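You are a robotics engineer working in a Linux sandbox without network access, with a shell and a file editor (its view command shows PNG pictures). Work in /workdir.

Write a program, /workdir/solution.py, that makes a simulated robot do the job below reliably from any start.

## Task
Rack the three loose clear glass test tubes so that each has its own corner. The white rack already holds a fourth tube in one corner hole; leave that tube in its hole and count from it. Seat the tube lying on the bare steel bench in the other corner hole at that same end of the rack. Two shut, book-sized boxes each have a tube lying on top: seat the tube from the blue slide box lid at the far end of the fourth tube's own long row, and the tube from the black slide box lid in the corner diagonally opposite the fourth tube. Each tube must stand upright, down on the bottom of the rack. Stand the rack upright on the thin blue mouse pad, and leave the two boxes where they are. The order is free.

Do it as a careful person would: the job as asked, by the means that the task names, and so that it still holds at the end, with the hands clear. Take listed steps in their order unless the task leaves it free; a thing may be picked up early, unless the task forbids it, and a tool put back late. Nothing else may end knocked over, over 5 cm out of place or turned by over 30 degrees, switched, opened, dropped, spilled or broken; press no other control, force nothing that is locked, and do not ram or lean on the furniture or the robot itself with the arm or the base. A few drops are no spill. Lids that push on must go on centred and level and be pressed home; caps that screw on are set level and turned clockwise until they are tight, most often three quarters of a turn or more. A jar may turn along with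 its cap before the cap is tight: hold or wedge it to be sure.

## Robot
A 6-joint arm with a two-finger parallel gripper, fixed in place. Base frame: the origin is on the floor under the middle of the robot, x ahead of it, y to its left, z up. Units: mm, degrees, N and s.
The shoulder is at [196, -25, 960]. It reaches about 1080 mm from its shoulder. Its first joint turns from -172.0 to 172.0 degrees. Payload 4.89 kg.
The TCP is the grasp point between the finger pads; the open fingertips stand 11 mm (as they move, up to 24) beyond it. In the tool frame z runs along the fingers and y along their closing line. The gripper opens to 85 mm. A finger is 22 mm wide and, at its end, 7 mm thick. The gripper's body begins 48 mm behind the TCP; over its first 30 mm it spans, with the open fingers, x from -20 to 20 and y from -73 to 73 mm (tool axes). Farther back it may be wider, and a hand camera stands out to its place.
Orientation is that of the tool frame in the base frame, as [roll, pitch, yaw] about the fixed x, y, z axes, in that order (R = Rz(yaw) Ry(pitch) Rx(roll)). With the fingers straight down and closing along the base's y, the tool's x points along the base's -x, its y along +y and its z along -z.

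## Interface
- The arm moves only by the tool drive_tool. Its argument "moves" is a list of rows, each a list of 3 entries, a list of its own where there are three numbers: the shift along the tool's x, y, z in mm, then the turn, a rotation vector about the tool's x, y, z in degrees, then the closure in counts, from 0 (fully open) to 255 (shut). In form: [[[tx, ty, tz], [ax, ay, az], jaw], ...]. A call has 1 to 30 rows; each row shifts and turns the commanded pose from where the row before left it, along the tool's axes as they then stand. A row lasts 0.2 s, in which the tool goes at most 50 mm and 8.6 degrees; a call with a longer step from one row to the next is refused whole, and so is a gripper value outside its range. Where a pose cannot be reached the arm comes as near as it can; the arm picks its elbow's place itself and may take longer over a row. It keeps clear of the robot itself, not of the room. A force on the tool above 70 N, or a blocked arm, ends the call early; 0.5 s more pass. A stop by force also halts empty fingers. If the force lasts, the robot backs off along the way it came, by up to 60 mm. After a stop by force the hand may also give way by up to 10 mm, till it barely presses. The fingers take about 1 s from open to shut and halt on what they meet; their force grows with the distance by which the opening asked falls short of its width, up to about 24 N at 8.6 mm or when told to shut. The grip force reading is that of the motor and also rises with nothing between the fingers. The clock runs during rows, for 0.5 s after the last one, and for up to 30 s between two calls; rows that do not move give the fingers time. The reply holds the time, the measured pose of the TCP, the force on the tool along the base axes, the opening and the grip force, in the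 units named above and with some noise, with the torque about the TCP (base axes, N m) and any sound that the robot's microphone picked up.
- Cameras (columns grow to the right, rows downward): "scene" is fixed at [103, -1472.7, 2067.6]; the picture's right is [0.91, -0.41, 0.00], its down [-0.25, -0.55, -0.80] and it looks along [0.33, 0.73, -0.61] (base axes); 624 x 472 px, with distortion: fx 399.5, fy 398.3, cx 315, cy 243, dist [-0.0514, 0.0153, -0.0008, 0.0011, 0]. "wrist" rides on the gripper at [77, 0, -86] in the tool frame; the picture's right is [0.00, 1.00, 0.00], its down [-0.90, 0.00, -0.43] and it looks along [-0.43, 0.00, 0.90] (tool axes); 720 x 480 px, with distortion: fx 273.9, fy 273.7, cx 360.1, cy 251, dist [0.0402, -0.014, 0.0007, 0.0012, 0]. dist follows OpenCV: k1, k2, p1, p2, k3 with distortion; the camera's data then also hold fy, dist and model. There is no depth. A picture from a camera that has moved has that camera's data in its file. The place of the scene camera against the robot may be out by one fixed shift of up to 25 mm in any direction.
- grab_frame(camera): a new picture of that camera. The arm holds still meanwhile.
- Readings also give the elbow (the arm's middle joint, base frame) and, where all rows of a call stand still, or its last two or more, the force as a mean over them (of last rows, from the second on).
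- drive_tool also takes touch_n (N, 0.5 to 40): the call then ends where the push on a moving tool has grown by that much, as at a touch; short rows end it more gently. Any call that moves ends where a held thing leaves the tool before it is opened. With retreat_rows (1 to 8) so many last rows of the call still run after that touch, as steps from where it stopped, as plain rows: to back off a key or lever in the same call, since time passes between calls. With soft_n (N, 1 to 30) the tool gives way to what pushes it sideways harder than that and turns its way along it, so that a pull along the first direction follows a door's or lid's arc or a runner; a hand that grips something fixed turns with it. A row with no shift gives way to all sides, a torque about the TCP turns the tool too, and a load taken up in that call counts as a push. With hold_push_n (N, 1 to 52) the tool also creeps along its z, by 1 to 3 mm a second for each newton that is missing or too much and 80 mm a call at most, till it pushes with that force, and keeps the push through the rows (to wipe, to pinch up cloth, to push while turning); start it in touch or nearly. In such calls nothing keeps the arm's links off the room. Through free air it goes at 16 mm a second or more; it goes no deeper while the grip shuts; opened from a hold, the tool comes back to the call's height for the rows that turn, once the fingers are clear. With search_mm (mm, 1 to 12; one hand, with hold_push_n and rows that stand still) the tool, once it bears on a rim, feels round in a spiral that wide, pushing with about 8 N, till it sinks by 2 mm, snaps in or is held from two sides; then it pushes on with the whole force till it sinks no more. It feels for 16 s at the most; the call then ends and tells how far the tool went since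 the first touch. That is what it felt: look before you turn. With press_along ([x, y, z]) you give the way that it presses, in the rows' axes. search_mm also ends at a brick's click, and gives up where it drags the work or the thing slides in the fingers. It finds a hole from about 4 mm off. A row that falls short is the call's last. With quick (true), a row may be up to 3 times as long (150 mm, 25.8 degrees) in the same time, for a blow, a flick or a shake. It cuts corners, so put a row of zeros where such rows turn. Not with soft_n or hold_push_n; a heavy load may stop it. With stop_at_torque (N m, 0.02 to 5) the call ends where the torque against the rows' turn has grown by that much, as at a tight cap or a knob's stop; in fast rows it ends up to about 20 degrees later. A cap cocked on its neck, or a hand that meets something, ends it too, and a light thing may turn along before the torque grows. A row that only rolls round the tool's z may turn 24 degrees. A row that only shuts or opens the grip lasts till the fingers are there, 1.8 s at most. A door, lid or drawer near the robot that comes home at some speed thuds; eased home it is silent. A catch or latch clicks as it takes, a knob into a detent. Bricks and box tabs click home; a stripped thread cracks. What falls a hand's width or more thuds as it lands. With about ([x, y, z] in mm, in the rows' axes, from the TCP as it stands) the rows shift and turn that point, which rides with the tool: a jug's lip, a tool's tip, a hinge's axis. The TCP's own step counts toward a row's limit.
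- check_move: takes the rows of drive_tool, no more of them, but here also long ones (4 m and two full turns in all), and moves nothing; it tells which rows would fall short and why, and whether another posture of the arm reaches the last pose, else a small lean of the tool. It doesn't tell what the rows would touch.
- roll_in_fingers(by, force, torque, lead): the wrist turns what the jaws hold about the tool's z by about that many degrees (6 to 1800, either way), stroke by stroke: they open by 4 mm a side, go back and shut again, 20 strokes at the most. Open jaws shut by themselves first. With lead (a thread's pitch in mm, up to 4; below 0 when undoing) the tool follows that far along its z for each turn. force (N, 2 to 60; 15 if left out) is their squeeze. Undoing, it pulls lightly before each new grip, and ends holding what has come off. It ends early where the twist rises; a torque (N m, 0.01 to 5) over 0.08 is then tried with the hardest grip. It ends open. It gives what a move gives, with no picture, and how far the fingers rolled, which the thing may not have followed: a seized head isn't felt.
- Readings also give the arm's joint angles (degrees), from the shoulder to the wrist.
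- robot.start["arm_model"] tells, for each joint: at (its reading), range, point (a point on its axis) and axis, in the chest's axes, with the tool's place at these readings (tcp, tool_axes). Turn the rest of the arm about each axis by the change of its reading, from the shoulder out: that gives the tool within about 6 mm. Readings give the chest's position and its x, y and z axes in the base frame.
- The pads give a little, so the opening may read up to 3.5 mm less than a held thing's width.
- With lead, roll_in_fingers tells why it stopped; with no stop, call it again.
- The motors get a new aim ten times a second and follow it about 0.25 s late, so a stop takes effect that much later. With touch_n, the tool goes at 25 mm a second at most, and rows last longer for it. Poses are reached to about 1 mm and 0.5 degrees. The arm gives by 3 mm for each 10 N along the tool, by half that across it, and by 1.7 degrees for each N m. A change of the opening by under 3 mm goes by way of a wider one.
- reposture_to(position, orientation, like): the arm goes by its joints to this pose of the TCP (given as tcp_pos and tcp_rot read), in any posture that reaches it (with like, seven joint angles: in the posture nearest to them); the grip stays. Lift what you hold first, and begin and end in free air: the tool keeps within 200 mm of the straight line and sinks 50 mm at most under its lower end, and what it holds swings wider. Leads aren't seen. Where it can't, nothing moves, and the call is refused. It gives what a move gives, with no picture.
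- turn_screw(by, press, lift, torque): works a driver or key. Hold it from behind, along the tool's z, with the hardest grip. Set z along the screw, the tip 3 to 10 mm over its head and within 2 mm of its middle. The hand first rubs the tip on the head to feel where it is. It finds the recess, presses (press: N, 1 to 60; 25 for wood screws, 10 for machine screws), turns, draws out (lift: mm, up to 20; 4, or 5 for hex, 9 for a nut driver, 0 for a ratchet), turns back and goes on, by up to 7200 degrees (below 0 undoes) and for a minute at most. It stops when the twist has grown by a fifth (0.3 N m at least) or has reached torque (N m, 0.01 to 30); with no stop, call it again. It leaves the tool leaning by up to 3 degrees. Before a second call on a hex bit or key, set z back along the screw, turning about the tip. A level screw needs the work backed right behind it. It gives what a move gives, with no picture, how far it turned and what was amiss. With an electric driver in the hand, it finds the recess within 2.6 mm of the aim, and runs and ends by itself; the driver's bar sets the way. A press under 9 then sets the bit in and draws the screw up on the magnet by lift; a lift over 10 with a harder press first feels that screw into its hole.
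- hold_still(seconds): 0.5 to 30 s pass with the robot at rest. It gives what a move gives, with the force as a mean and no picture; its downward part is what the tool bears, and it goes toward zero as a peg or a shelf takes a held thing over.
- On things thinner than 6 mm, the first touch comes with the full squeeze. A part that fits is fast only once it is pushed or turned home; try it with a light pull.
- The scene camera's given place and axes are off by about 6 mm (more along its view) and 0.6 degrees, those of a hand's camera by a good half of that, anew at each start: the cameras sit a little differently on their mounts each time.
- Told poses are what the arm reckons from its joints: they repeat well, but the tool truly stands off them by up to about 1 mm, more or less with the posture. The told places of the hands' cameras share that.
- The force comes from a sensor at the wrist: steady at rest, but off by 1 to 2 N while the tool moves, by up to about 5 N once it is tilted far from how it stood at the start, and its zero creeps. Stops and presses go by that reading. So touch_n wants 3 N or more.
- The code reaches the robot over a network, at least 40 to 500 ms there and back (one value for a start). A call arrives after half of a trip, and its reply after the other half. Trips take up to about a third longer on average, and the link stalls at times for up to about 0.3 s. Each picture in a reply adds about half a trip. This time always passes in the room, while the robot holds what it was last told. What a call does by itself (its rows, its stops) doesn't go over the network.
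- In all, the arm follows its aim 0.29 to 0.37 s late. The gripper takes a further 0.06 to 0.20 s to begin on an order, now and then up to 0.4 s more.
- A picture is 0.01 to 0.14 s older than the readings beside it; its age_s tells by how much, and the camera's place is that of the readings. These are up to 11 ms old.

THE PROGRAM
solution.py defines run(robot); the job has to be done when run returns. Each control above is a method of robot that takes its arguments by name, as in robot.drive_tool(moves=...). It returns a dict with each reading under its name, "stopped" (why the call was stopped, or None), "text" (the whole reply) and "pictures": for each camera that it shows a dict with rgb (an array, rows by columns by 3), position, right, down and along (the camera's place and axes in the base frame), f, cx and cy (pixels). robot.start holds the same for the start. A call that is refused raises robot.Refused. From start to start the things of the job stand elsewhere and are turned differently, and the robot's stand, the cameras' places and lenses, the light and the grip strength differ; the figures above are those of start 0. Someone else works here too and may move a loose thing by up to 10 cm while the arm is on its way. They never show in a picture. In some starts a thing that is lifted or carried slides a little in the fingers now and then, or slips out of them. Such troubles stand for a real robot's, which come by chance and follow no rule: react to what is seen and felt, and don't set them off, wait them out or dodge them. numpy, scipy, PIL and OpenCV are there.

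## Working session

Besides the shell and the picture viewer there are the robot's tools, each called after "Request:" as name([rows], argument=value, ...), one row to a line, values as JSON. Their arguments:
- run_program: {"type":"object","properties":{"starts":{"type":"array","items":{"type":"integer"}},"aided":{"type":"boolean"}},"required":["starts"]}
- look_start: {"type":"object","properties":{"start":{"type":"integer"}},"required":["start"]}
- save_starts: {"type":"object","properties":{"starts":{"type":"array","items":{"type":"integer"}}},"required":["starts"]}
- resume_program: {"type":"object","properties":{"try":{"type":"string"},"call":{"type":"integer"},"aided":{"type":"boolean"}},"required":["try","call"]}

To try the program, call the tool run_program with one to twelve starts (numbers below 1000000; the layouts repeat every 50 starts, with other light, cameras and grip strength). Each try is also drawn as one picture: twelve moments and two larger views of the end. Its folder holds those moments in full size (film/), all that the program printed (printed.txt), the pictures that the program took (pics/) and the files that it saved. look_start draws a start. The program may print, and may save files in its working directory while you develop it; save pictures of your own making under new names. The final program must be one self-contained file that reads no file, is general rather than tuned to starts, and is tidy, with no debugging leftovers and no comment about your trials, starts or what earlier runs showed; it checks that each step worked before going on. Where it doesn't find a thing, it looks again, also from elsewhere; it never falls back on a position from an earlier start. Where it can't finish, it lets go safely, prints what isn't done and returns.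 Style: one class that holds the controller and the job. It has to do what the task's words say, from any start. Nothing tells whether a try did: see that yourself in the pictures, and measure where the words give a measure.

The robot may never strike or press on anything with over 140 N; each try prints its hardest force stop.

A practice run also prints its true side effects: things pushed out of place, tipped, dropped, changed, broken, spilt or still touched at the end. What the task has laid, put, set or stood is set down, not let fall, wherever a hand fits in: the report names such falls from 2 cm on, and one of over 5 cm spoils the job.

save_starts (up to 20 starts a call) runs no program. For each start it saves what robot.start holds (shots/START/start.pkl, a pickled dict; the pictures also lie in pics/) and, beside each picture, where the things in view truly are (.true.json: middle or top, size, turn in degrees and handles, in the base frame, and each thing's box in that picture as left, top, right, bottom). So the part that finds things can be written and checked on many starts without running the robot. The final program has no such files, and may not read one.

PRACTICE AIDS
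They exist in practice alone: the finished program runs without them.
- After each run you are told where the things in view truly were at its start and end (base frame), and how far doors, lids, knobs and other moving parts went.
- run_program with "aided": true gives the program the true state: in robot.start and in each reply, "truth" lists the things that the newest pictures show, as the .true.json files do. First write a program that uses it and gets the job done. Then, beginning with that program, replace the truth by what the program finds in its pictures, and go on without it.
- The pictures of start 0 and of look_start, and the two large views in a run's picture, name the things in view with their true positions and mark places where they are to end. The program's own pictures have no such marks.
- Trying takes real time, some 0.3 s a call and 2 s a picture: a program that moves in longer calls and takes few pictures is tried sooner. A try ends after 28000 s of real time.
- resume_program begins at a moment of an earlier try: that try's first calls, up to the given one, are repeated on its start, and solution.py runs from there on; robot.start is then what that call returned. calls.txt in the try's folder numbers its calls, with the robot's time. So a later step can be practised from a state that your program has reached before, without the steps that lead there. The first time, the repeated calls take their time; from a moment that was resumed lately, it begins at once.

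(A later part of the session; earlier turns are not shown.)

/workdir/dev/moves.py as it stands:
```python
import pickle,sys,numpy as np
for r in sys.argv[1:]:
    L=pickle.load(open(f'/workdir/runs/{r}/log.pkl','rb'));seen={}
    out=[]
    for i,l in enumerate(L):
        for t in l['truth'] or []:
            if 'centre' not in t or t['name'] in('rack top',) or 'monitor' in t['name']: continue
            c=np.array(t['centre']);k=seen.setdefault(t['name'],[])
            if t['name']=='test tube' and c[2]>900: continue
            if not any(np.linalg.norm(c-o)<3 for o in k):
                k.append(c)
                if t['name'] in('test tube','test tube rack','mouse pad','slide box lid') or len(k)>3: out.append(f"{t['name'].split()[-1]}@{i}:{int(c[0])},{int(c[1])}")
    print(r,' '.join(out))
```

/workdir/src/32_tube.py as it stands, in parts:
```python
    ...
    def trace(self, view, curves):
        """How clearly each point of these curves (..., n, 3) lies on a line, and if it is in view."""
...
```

Request:
run_program(starts=[10,13,14,15,16,17,19,22], aided=true)

```text
start 10: the program ran to its end; ended at 559 s after 265 calls; force stops 0; side effects: none; picture: runs/012_start10/film.png
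truly, at the start (base frame, mm): test tube middle [510.0, -423.0, 858.0], turned -131.0 degrees; rack top [395.0, -667.0, 854.0], turned 111.0 degrees; tube stand middle [1387.0, 96.0, 1210.0], turned -144.0 degrees; test tube middle [765.0, -352.0, 893.0], turned -48.0 degrees; rack top [371.0, -515.0, 854.0], turned 111.0 degrees; test tube middle [197.0, -861.0, 893.0], turned -75.0 degrees; rack top [341.0, -526.0, 854.0], turned 111.0 degrees; test tube rack middle [383.0, -591.0, 887.0], turned 111.0 degrees; mouse pad middle [662.0, -503.0, 851.0], turned 139.0 degrees; test tube middle [431.0, -657.0, 929.0], turned -1.0 degrees
truly, at the end (base frame, mm): test tube middle [588.0, -535.0, 932.0], turned 25.0 degrees; rack top [587.0, -538.0, 857.0], turned 49.0 degrees; tube stand middle [1387.0, 96.0, 1210.0], turned -144.0 degrees; test tube middle [714.0, -447.0, 932.0], turned -44.0 degrees; rack top [710.0, -444.0, 857.0], turned 49.0 degrees; test tube middle [689.0, -423.0, 932.0], turned -24.0 degrees; rack top [686.0, -424.0, 857.0], turned 49.0 degrees; test tube rack middle [649.0, -491.0, 890.0], turned 49.0 degrees; mouse pad middle [662.0, -503.0, 851.0], turned 139.0 degrees; test tube middle [613.0, -564.0, 932.0], turned -63.0 degrees
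truly, parts that move: monitor screen turns from -5 (shut) to 21 (open) degrees: 9 at the start, 9 to 9 on the way, 9 at the end; monitor brighter button slides from 0 (shut) to 1 (open) mm: -0 at the start, -0 to -0 on the way, -0 at the end; monitor dimmer button slides from 0 (shut) to 1 (open) mm: -0 at the start, -0 to -0 on the way, -0 at the end; monitor auto adjust button slides from 0 (shut) to 1 (open) mm: -0 at the start, -0 to -0 on the way, -0 at the end; monitor power button slides from 0 (shut) to 1 (open) mm: -0 at the start, -0 to -0 on the way, -0 at the end; monitor menu button slides from 0 (shut) to 1 (open) mm: -0 at the start, -0 to -0 on the way, -0 at the end; dial turns from 0 (shut) to 355 (open) degrees: 0 at the start, 0 to 0 on the way, 0 at the end
Done: the rack is on the pad, a tube in each corner.

start 13: the program ran to its end; ended at 557 s after 210 calls; force stops 0; side effects: none; picture: runs/012_start13/film.png
truly, at the start (base frame, mm): test tube middle [639.0, -377.0, 858.0], turned -151.0 degrees; rack top [379.0, -708.0, 854.0], turned 56.0 degrees; tube stand middle [1433.0, 130.0, 1210.0], turned -160.0 degrees; test tube middle [883.0, -222.0, 893.0], turned 174.0 degrees; test tube middle [264.0, -803.0, 893.0], turned 66.0 degrees; rack top [463.0, -583.0, 854.0], turned 56.0 degrees; test tube rack middle [434.0, -655.0, 887.0], turned 56.0 degrees; mouse pad middle [734.0, -512.0, 851.0], turned -130.0 degrees; test tube middle [408.0, -732.0, 929.0], turned -56.0 degrees
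truly, at the end (base frame, mm): test tube middle [659.0, -542.0, 932.0], turned 24.0 degrees; rack top [660.0, -546.0, 857.0], turned 49.0 degrees; tube stand middle [1433.0, 130.0, 1210.0], turned -160.0 degrees; test tube middle [780.0, -450.0, 932.0], turned 115.0 degrees; rack top [782.0, -452.0, 857.0], turned 49.0 degrees; test tube middle [758.0, -435.0, 932.0], turned -65.0 degrees; rack top [758.0, -432.0, 857.0], turned 49.0 degrees; test tube rack middle [721.0, -499.0, 890.0], turned 49.0 degrees; mouse pad middle [734.0, -512.0, 851.0], turned -130.0 degrees; test tube middle [686.0, -573.0, 932.0], turned -64.0 degrees
truly, parts that move: monitor power button slides from 0 (shut) to 1 (open) mm: -0 at the start, -0 to -0 on the way, -0 at the end; monitor brighter button slides from 0 (shut) to 1 (open) mm: -0 at the start, -0 to -0 on the way, -0 at the end; monitor menu button slides from 0 (shut) to 1 (open) mm: -0 at the start, -0 to -0 on the way, -0 at the end; monitor auto adjust button slides from 0 (shut) to 1 (open) mm: -0 at the start, -0 to -0 on the way, -0 at the end; monitor dimmer button slides from 0 (shut) to 1 (open) mm: -0 at the start, -0 to -0 on the way, -0 at the end; monitor screen turns from -5 (shut) to 21 (open) degrees: 9 at the start, 9 to 9 on the way, 9 at the end; dial turns from 0 (shut) to 355 (open) degrees: 0 at the start, 0 to 0 on the way, 0 at the end
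Done: the rack is on the pad, a tube in each corner.

start 14: the program ran to its end; ended at 450 s after 218 calls; force stops 0; side effects: none; picture: runs/012_start14/film.png
truly, at the start (base frame, mm): test tube middle [519.0, -462.0, 858.0], turned 4.0 degrees; tube stand middle [1493.0, 50.0, 1210.0], turned -127.0 degrees; test tube middle [798.0, -339.0, 893.0], turned -100.0 degrees; rack top [442.0, -548.0, 854.0], turned 71.0 degrees; test tube middle [187.0, -851.0, 893.0], turned 172.0 degrees; rack top [412.0, -537.0, 854.0], turned 71.0 degrees; test tube rack middle [402.0, -614.0, 887.0], turned 71.0 degrees; mouse pad middle [699.0, -548.0, 851.0], turned -130.0 degrees; test tube middle [395.0, -695.0, 929.0], turned -41.0 degrees
truly, at the end (base frame, mm): test tube middle [626.0, -581.0, 932.0], turned 26.0 degrees; rack top [623.0, -582.0, 857.0], turned 50.0 degrees; tube stand middle [1493.0, 50.0, 1210.0], turned -127.0 degrees; test tube middle [741.0, -484.0, 932.0], turned 126.0 degrees; rack top [744.0, -486.0, 857.0], turned 50.0 degrees; test tube middle [714.0, -463.0, 931.0], turned 141.0 degrees; rack top [719.0, -466.0, 857.0], turned 50.0 degrees; test tube rack middle [684.0, -534.0, 890.0], turned 50.0 degrees; mouse pad middle [699.0, -547.0, 851.0], turned -130.0 degrees; test tube middle [650.0, -608.0, 932.0], turned -62.0 degrees
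truly, parts that move: monitor screen turns from -5 (shut) to 21 (open) degrees: 9 at the start, 9 to 9 on the way, 9 at the end; monitor power button slides from 0 (shut) to 1 (open) mm: -0 at the start, -0 to -0 on the way, -0 at the end; monitor menu button slides from 0 (shut) to 1 (open) mm: -0 at the start, -0 to -0 on the way, -0 at the end; monitor auto adjust button slides from 0 (shut) to 1 (open) mm: -0 at the start, -0 to -0 on the way, -0 at the end; monitor dimmer button slides from 0 (shut) to 1 (open) mm: -0 at the start, -0 to -0 on the way, -0 at the end; monitor brighter button slides from 0 (shut) to 1 (open) mm: -0 at the start, -0 to -0 on the way, -0 at the end; dial turns from 0 (shut) to 355 (open) degrees: 0 at the start, 0 to 0 on the way, 0 at the end
Done: the rack is on the pad, a tube in each corner.

start 15: the program ran to its end; ended at 511 s after 208 calls; force stops 0; side effects: none; picture: runs/012_start15/film.png
truly, at the start (base frame, mm): test tube middle [649.0, -349.0, 858.0], turned -97.0 degrees; rack top [539.0, -646.0, 854.0], turned -173.0 degrees; tube stand middle [1578.0, 80.0, 1210.0], turned -119.0 degrees; test tube middle [846.0, -303.0, 893.0], turned 139.0 degrees; rack top [385.0, -631.0, 854.0], turned -173.0 degrees; test tube middle [283.0, -751.0, 893.0], turned -171.0 degrees; rack top [389.0, -663.0, 854.0], turned -173.0 degrees; test tube rack middle [462.0, -638.0, 887.0], turned -173.0 degrees; mouse pad middle [755.0, -556.0, 851.0], turned 45.0 degrees; test tube middle [538.0, -608.0, 929.0], turned 75.0 degrees
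truly, at the end (base frame, mm): test tube middle [673.0, -577.0, 931.0], turned 121.0 degrees; rack top [676.0, -583.0, 857.0], turned 46.0 degrees; tube stand middle [1578.0, 80.0, 1210.0], turned -119.0 degrees; test tube middle [799.0, -496.0, 931.0], turned -174.0 degrees; rack top [803.0, -496.0, 857.0], turned 46.0 degrees; test tube middle [778.0, -468.0, 931.0], turned 126.0 degrees; rack top [780.0, -474.0, 857.0], turned 46.0 degrees; test tube rack middle [740.0, -539.0, 890.0], turned 46.0 degrees; mouse pad middle [755.0, -556.0, 851.0], turned 45.0 degrees; test tube middle [700.0, -611.0, 932.0], turned -67.0 degrees
truly, parts that move: monitor power button slides from 0 (shut) to 1 (open) mm: -0 at the start, -0 to -0 on the way, -0 at the end; monitor menu button slides from 0 (shut) to 1 (open) mm: -0 at the start, -0 to -0 on the way, -0 at the end; monitor auto adjust button slides from 0 (shut) to 1 (open) mm: -0 at the start, -0 to -0 on the way, -0 at the end; monitor dimmer button slides from 0 (shut) to 1 (open) mm: -0 at the start, -0 to -0 on the way, -0 at the end; monitor brighter button slides from 0 (shut) to 1 (open) mm: -0 at the start, -0 to -0 on the way, -0 at the end; monitor screen turns from -5 (shut) to 21 (open) degrees: 9 at the start, 9 to 9 on the way, 9 at the end
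Done: the rack is on the pad, a tube in each corner.

start 16: the program ran to its end; ended at 510 s after 239 calls; force stops 0; side effects: none; picture: runs/012_start16/film.png
truly, at the start (base frame, mm): test tube middle [594.0, -339.0, 858.0], turned -135.0 degrees; rack top [468.0, -642.0, 854.0], turned 172.0 degrees; tube stand middle [1513.0, 104.0, 1210.0], turned -126.0 degrees; test tube middle [879.0, -252.0, 893.0], turned 22.0 degrees; rack top [323.0, -589.0, 854.0], turned 172.0 degrees; test tube middle [273.0, -740.0, 892.0], turned -154.0 degrees; rack top [318.0, -621.0, 854.0], turned 172.0 degrees; test tube rack middle [395.0, -616.0, 887.0], turned 172.0 degrees; mouse pad middle [734.0, -441.0, 851.0], turned -130.0 degrees; test tube middle [476.0, -606.0, 929.0], turned 60.0 degrees
truly, at the end (base frame, mm): test tube middle [656.0, -469.0, 931.0], turned 109.0 degrees; rack top [659.0, -475.0, 857.0], turned 50.0 degrees; tube stand middle [1513.0, 104.0, 1210.0], turned -126.0 degrees; test tube middle [780.0, -377.0, 932.0], turned 92.0 degrees; rack top [781.0, -381.0, 857.0], turned 50.0 degrees; test tube middle [750.0, -359.0, 931.0], turned -164.0 degrees; rack top [757.0, -360.0, 857.0], turned 50.0 degrees; test tube rack middle [720.0, -428.0, 890.0], turned 50.0 degrees; mouse pad middle [734.0, -441.0, 851.0], turned -130.0 degrees; test tube middle [685.0, -502.0, 932.0], turned -62.0 degrees
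truly, parts that move: monitor brighter button slides from 0 (shut) to 1 (open) mm: -0 at the start, -0 to -0 on the way, -0 at the end; monitor dimmer button slides from 0 (shut) to 1 (open) mm: -0 at the start, -0 to -0 on the way, -0 at the end; monitor power button slides from 0 (shut) to 1 (open) mm: -0 at the start, -0 to -0 on the way, -0 at the end; monitor screen turns from -5 (shut) to 21 (open) degrees: 9 at the start, 9 to 9 on the way, 9 at the end; monitor menu button slides from 0 (shut) to 1 (open) mm: -0 at the start, -0 to -0 on the way, -0 at the end; monitor auto adjust button slides from 0 (shut) to 1 (open) mm: -0 at the start, -0 to -0 on the way, -0 at the end; dial turns from 0 (shut) to 355 (open) degrees: 0 at the start, 0 to 0 on the way, 0 at the end
Done: the rack is on the pad, a tube in each corner.

start 17: the program ran to its end; ended at 550 s after 239 calls; force stops 0; side effects: none; picture: runs/012_start17/film.png
truly, at the start (base frame, mm): test tube middle [458.0, -508.0, 858.0], turned 37.0 degrees; rack top [395.0, -714.0, 854.0], turned 45.0 degrees; tube stand middle [1540.0, -21.0, 1210.0], turned -147.0 degrees; test tube middle [833.0, -349.0, 893.0], turned -64.0 degrees; test tube middle [203.0, -869.0, 892.0], turned 57.0 degrees; rack top [502.0, -607.0, 854.0], turned 45.0 degrees; test tube rack middle [460.0, -672.0, 887.0], turned 45.0 degrees; mouse pad middle [717.0, -539.0, 851.0], turned -49.0 degrees; test tube middle [419.0, -742.0, 929.0], turned -67.0 degrees
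truly, at the end (base frame, mm): test tube middle [637.0, -559.0, 932.0], turned 7.0 degrees; rack top [637.0, -562.0, 857.0], turned 41.0 degrees; tube stand middle [1540.0, -21.0, 1210.0], turned -147.0 degrees; test tube middle [773.0, -485.0, 932.0], turned 8.0 degrees; rack top [772.0, -488.0, 857.0], turned 41.0 degrees; test tube middle [752.0, -460.0, 932.0], turned -1.0 degrees; rack top [751.0, -463.0, 857.0], turned 41.0 degrees; test tube rack middle [704.0, -525.0, 890.0], turned 41.0 degrees; mouse pad middle [717.0, -539.0, 851.0], turned -49.0 degrees; test tube middle [659.0, -592.0, 932.0], turned -72.0 degrees
truly, parts that move: monitor brighter button slides from 0 (shut) to 1 (open) mm: -0 at the start, -0 to -0 on the way, -0 at the end; monitor dimmer button slides from 0 (shut) to 1 (open) mm: -0 at the start, -0 to -0 on the way, -0 at the end; monitor auto adjust button slides from 0 (shut) to 1 (open) mm: -0 at the start, -0 to -0 on the way, -0 at the end; monitor power button slides from 0 (shut) to 1 (open) mm: -0 at the start, -0 to -0 on the way, -0 at the end; monitor menu button slides from 0 (shut) to 1 (open) mm: -0 at the start, -0 to -0 on the way, -0 at the end; monitor screen turns from -5 (shut) to 21 (open) degrees: 9 at the start, 9 to 9 on the way, 9 at the end; lift clamp knob turns from 0 (shut) to 90 (open) degrees: 0 at the start, 0 to 0 on the way, 0 at the end; dial turns from 0 (shut) to 355 (open) degrees: 0 at the start, 0 to 0 on the way, 0 at the end
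Done: the rack is on the pad, a tube in each corner.

start 19: the program ran to its end; ended at 600 s after 235 calls; force stops 0; side effects: none; picture: runs/012_start19/film.png
truly, at the start (base frame, mm): test tube middle [567.0, -305.0, 858.0], turned 42.0 degrees; rack top [465.0, -643.0, 854.0], turned 171.0 degrees; tube stand middle [1561.0, 140.0, 1210.0], turned -135.0 degrees; test tube middle [818.0, -252.0, 893.0], turned 119.0 degrees; rack top [320.0, -588.0, 854.0], turned 171.0 degrees; test tube middle [240.0, -764.0, 892.0], turned 63.0 degrees; rack top [316.0, -620.0, 854.0], turned 171.0 degrees; test tube rack middle [393.0, -616.0, 887.0], turned 171.0 degrees; mouse pad middle [740.0, -431.0, 851.0], turned 141.0 degrees; test tube middle [474.0, -607.0, 929.0], turned 59.0 degrees; slide box lid middle [269.0, -764.0, 881.0], turned -45.0 degrees; slide box middle [269.0, -764.0, 864.0], turned -45.0 degrees
truly, at the end (base frame, mm): test tube middle [662.0, -462.0, 931.0], turned 91.0 degrees; rack top [665.0, -467.0, 857.0], turned 51.0 degrees; tube stand middle [1561.0, 140.0, 1210.0], turned -135.0 degrees; test tube middle [782.0, -368.0, 932.0], turned 134.0 degrees; rack top [785.0, -371.0, 857.0], turned 51.0 degrees; test tube middle [763.0, -350.0, 932.0], turned -5.0 degrees; rack top [760.0, -350.0, 857.0], turned 51.0 degrees; test tube rack middle [725.0, -419.0, 890.0], turned 51.0 degrees; mouse pad middle [740.0, -431.0, 851.0], turned 141.0 degrees; test tube middle [691.0, -493.0, 932.0], turned -61.0 degrees
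truly, parts that move: monitor screen turns from -5 (shut) to 21 (open) degrees: 9 at the start, 9 to 9 on the way, 9 at the end; monitor brighter button slides from 0 (shut) to 1 (open) mm: -0 at the start, -0 to -0 on the way, -0 at the end; monitor dimmer button slides from 0 (shut) to 1 (open) mm: -0 at the start, -0 to -0 on the way, -0 at the end; monitor auto adjust button slides from 0 (shut) to 1 (open) mm: -0 at the start, -0 to -0 on the way, -0 at the end; monitor power button slides from 0 (shut) to 1 (open) mm: -0 at the start, -0 to -0 on the way, -0 at the end; monitor menu button slides from 0 (shut) to 1 (open) mm: -0 at the start, -0 to -0 on the way, -0 at the end; dial turns from 0 (shut) to 355 (open) degrees: 0 at the start, 0 to 0 on the way, 0 at the end
Done: the rack is on the pad, a tube in each corner.

start 22: the program ran to its end; ended at 632 s after 256 calls; force stops 0; side effects: none; picture: runs/012_start22/film.png
truly, at the start (base frame, mm): test tube middle [513.0, -392.0, 858.0], turned 66.0 degrees; rack top [476.0, -657.0, 854.0], turned -133.0 degrees; tube stand middle [1525.0, 104.0, 1210.0], turned -135.0 degrees; test tube middle [789.0, -264.0, 893.0], turned 143.0 degrees; rack top [349.0, -745.0, 854.0], turned -133.0 degrees; test tube middle [188.0, -780.0, 893.0], turned -84.0 degrees; rack top [372.0, -767.0, 854.0], turned -133.0 degrees; test tube rack middle [412.0, -701.0, 887.0], turned -133.0 degrees; mouse pad middle [709.0, -539.0, 851.0], turned 130.0 degrees
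truly, at the end (base frame, mm): test tube middle [625.0, -554.0, 932.0], turned 116.0 degrees; rack top [628.0, -559.0, 857.0], turned 39.0 degrees; tube stand middle [1525.0, 104.0, 1210.0], turned -135.0 degrees; test tube middle [761.0, -487.0, 932.0], turned 158.0 degrees; rack top [765.0, -489.0, 857.0], turned 39.0 degrees; test tube middle [739.0, -461.0, 931.0], turned 162.0 degrees; rack top [745.0, -464.0, 857.0], turned 39.0 degrees; test tube rack middle [697.0, -524.0, 890.0], turned 39.0 degrees; mouse pad middle [709.0, -539.0, 851.0], turned 130.0 degrees; test tube middle [649.0, -590.0, 932.0], turned -73.0 degrees; sample cup middle [587.0, -700.0, 868.0], turned -138.0 degrees
truly, parts that move: monitor screen turns from -5 (shut) to 21 (open) degrees: 9 at the start, 9 to 9 on the way, 9 at the end; monitor brighter button slides from 0 (shut) to 1 (open) mm: -0 at the start, -0 to -0 on the way, -0 at the end; monitor dimmer button slides from 0 (shut) to 1 (open) mm: -0 at the start, -0 to -0 on the way, -0 at the end; monitor power button slides from 0 (shut) to 1 (open) mm: -0 at the start, -0 to -0 on the way, -0 at the end; monitor menu button slides from 0 (shut) to 1 (open) mm: -0 at the start, -0 to -0 on the way, -0 at the end; monitor auto adjust button slides from 0 (shut) to 1 (open) mm: -0 at the start, -0 to -0 on the way, -0 at the end; dial turns from 0 (shut) to 355 (open) degrees: 0 at the start, 0 to 0 on the way, 0 at the end
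Done: the rack is on the pad, a tube in each corner.
```

```bash
cd /workdir/dev; cat > brief.py <<'E'
import sys,re,glob
for d in sorted(glob.glob(f'/workdir/runs/{sys.argv[1]}_start*')):
    T=open(d+'/trace.txt').read().split('\n');c=lambda p:sum(bool(re.search(p,l)) for l in T)
    print(d.split('/')[-1],'survey',c('> survey'),'moverack',c('> move_rack'),'examine',c('> examine'),'exNone',c('< examine None'),'pick',c('> pick'),'pickF',c('< pick False'),'lay',c('> lay_down'),'seat',c('> seat'),'gauge',c('gauge True'),'gaugeF',c('gauge False'),'travelF',c('TRAVEL'),'sightF',c(r'sight_rack\(\) -> False'),'sound',c('SOUND|heard|sound'),'otherstop',sum('STOP' in l and 'touch' not in l for l in T))
    print('    along',[float(re.search(r'\(\[(.*?)\]',l)[1]) for l in T if 'gauge True' in l],'min score',min(float(re.search(r'\],(0\.\d+)\)',l)[1]) for l in T if 'gauge True' in l))
    for l in T:
        if 'TRAVEL' in l or ('STOP' in l and 'touch' not in l) or 'SOUND' in l: print('   ',l.strip()[:200])
E
python3 brief.py 012; python3 moves.py $(ls ../runs | grep 012_)
```

```text
012_start10 survey 1 moverack 1 examine 5 exNone 0 pick 5 pickF 0 lay 2 seat 3 gauge 3 gaugeF 0 travelF 0 sightF 0 sound 0 otherstop 0
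    along [-2.2, -0.8, -5.2] min score 0.55
012_start13 survey 1 moverack 1 examine 3 exNone 0 pick 3 pickF 0 lay 0 seat 3 gauge 3 gaugeF 0 travelF 0 sightF 0 sound 0 otherstop 0
    along [-6.0, -1.4, -7.0] min score 0.53
012_start14 survey 1 moverack 1 examine 3 exNone 0 pick 3 pickF 0 lay 0 seat 3 gauge 3 gaugeF 0 travelF 0 sightF 0 sound 0 otherstop 0
    along [-0.6, 0.4, -9.4] min score 0.51
012_start15 survey 1 moverack 1 examine 3 exNone 0 pick 3 pickF 0 lay 0 seat 3 gauge 3 gaugeF 0 travelF 0 sightF 0 sound 0 otherstop 0
    along [1.0, 0.4, 1.2] min score 0.51
012_start16 survey 1 moverack 1 examine 4 exNone 0 pick 4 pickF 0 lay 1 seat 3 gauge 3 gaugeF 0 travelF 0 sightF 0 sound 0 otherstop 0
    along [-0.2, -0.8, -0.6] min score 0.59
012_start17 survey 1 moverack 1 examine 4 exNone 0 pick 4 pickF 0 lay 1 seat 3 gauge 3 gaugeF 0 travelF 0 sightF 0 sound 0 otherstop 0
    along [-1.6, -1.0, -1.0] min score 0.52
012_start19 survey 1 moverack 1 examine 3 exNone 0 pick 3 pickF 0 lay 0 seat 3 gauge 3 gaugeF 0 travelF 0 sightF 0 sound 0 otherstop 0
    along [-0.4, 0.0, -1.0] min score 0.52
012_start22 survey 1 moverack 1 examine 4 exNone 0 pick 4 pickF 0 lay 1 seat 3 gauge 3 gaugeF 0 travelF 0 sightF 0 sound 0 otherstop 0
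    along [0.6, 1.0, 0.8] min score 0.52
012_start10 tube@0:510,-423 tube@0:765,-352 tube@0:197,-861 rack@0:383,-591 pad@0:662,-503 lid@0:799,-276 lid@4:198,-834 rack@16:649,-491 tube@27:422,-628 tube@37:419,-627
012_start13 tube@0:639,-377 tube@0:883,-222 tube@0:264,-803 rack@0:434,-655 pad@0:734,-512 lid@0:269,-834 lid@1:870,-276 rack@15:721,-499
012_start14 tube@0:519,-462 tube@0:798,-339 tube@0:187,-851 rack@0:402,-614 pad@0:699,-548 lid@0:234,-870 lid@3:834,-311 rack@16:684,-534
012_start15 tube@0:649,-349 tube@0:846,-303 tube@0:283,-751 rack@0:462,-638 pad@0:755,-556 lid@1:905,-240 lid@2:304,-799 rack@14:740,-539
012_start16 tube@0:594,-339 tube@0:879,-252 tube@0:273,-740 rack@0:395,-616 pad@0:734,-441 lid@1:870,-205 lid@2:269,-764 rack@14:720,-428 tube@25:415,-634 cap@32:516,-969
012_start17 tube@0:458,-508 tube@0:833,-349 tube@0:203,-869 rack@0:460,-672 pad@0:717,-539 lid@1:834,-311 lid@2:234,-870 rack@15:704,-525 tube@26:451,-661
012_start19 tube@0:567,-305 tube@0:818,-252 tube@0:240,-764 rack@0:393,-616 pad@0:740,-431 lid@0:269,-764 lid@3:870,-205 rack@17:725,-419
012_start22 tube@0:513,-392 tube@0:789,-264 tube@0:188,-780 rack@0:412,-701 pad@0:709,-539 lid@1:234,-799 lid@4:834,-240 rack@18:697,-524 tube@37:374,-660
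```

```bash
cd /workdir; grep -n -A28 "rack_tube(blue" runs/012_start10/trace.txt | cut -c1-200 | tail -14; grep -n -B3 -A40 "> bring_nearer(blue" runs/012_start10/trace.txt | grep -E "racking_grasp|> |< " | cut -c1-200; grep -E "rack_tube|lay_down|bring_n" runs/012_start10/trace.txt | cut -c1-120
```

```text
83-    < pick True
84-    > lay_down(blue) t=287.2
85-      racking_grasp(blue,{at=[ 420.1 -627.7  858. ] score=1.00 yaw=169.78}) -> ([ 375.5 -619.7  877.9],R(az-10 t15))
86-      feel([ -0.  -0. -32.],2.50) False p=[419.9, -627.9, 884.5] F=[-0.3, 0.1, 0.2] w=14.9
87-      feel([-0.  -0.  -9.2],0.70) False p=[420.1, -628.1, 875.7] F=[-0.1, 0.3, 1.8] w=14.9
88-      grip(34.00) 33.50 p=[419.3, -627.8, 875.8] F=[-0.3, -0.1, 0.4] w=33.5
89-    < lay_down None
90-  < bring_nearer None
91-  grip(85.00) 85.20 p=[419.8, -627.7, 925.8] F=[0.0, -0.3, -0.3] w=85.2
92-  > find_tube(blue) t=307.9
93-    > examine({at=[ 420.1 -627.7  858. ] score=1.00 yaw=169.78}) t=307.9
94-      fit_tube((view27,view28),{at=[ 420.1 -627.7  858. ] score=1.00 yaw=169.78},65) -> {at=[ 422.8 -627.7  858. ] yaw=169.94 score=0.61 ends=0.51 sure=0.23}
95-    < examine {at=[ 422.8 -627.7  858. ] yaw=169.94 score=0.61 ends=0.51 sure=0.23}
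96-  < find_tube {at=[ 422.8 -627.7  858. ] yaw=169.94 score=0.61 ends=0.51 sure=0.23}
73-    < examine {at=[ 766.4 -352.8  892. ] yaw=-48.08 score=0.63 ends=0.50 sure=0.22}
74-  < find_tube {at=[ 766.4 -352.8  892. ] yaw=-48.08 score=0.63 ends=0.50 sure=0.22}
75-  racking_grasp(blue,{at=[ 766.4 -352.8  892. ] yaw=-48.08 score=0.63 ends=0.50 sure=0.22}) -> None
76:  > bring_nearer(blue,{at=[ 766.4 -352.8  892. ] yaw=-48.08 score=0.63 ends=0.50 sure=0.22}) t=259.0
77-    > pick(blue,{at=[ 766.4 -352.8  892. ] yaw=-48.08 score=0.63 ends=0.50 sure=0.22},([ 766.4 -352.8  909.9],R(az-48 t0))) t=259.0
79-      fit_tube((view26),{at=[ 766.4 -352.8  892. ] yaw=-48.08 score=0.63 ends=0.50 sure=0.22},12) -> {at=[ 766.  -352.1  892. ] yaw=-48.20 score=0.75 ends=0.54 sure=0.24}
83-    < pick True
84-    > lay_down(blue) t=287.2
85-      racking_grasp(blue,{at=[ 420.1 -627.7  858. ] score=1.00 yaw=169.78}) -> ([ 375.5 -619.7  877.9],R(az-10 t15))
89-    < lay_down None
90-  < bring_nearer None
92-  > find_tube(blue) t=307.9
93-    > examine({at=[ 420.1 -627.7  858. ] score=1.00 yaw=169.78}) t=307.9
94-      fit_tube((view27,view28),{at=[ 420.1 -627.7  858. ] score=1.00 yaw=169.78},65) -> {at=[ 422.8 -627.7  858. ] yaw=169.94 score=0.61 ends=0.51 sure=0.23}
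95-    < examine {at=[ 422.8 -627.7  858. ] yaw=169.94 score=0.61 ends=0.51 sure=0.23}
96-  < find_tube {at=[ 422.8 -627.7  858. ] yaw=169.94 score=0.61 ends=0.51 sure=0.23}
97-  racking_grasp(blue,{at=[ 422.8 -627.7  858. ] yaw=169.94 score=0.61 ends=0.51 sure=0.23}) -> ([ 378.1 -619.8  877.9],R(az-10 t15))
98-  > pick(blue,{at=[ 422.8 -627.7  858. ] yaw=169.94 score=0.61 ends=0.51 sure=0.23},([ 378.1 -619.8  877.9],R(az-10 t15))) t=314.1
100-    fit_tube((view29),{at=[ 422.8 -627.7  858. ] yaw=169.94 score=0.61 ends=0.51 sure=0.23},12) -> {at=[ 421.9 -627.9  858. ] yaw=170.46 score=0.65 ends=0.46 sure=0.15}
104-  < pick True
105-  > seat((1,-1)) t=338.5
107-    note_rack((view30),[ 649.8 -491.4  853. ],130) -> {at=[ 649.2 -491.6  853. ] yaw=408.77 score=0.77}
108-    sight_rack() -> True
> rack_tube(bench,(-1,1)) t=123.4
< rack_tube None
> rack_tube(blue,(1,-1)) t=250.1
  > bring_nearer(blue,{at=[ 766.4 -352.8  892. ] yaw=-48.08 score=0.63 ends=0.50 sure=0.22}) t=259.0
    > lay_down(blue) t=287.2
    < lay_down None
  < bring_nearer None
< rack_tube None
> rack_tube(black,(1,1)) t=401.5
  > bring_nearer(black,{at=[ 197.5 -859.7  892. ] yaw=-74.64 score=0.57 ends=0.56 sure=0.24}) t=414.0
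    > lay_down(black) t=434.0
    < lay_down None
  < bring_nearer None
< rack_tube None
```

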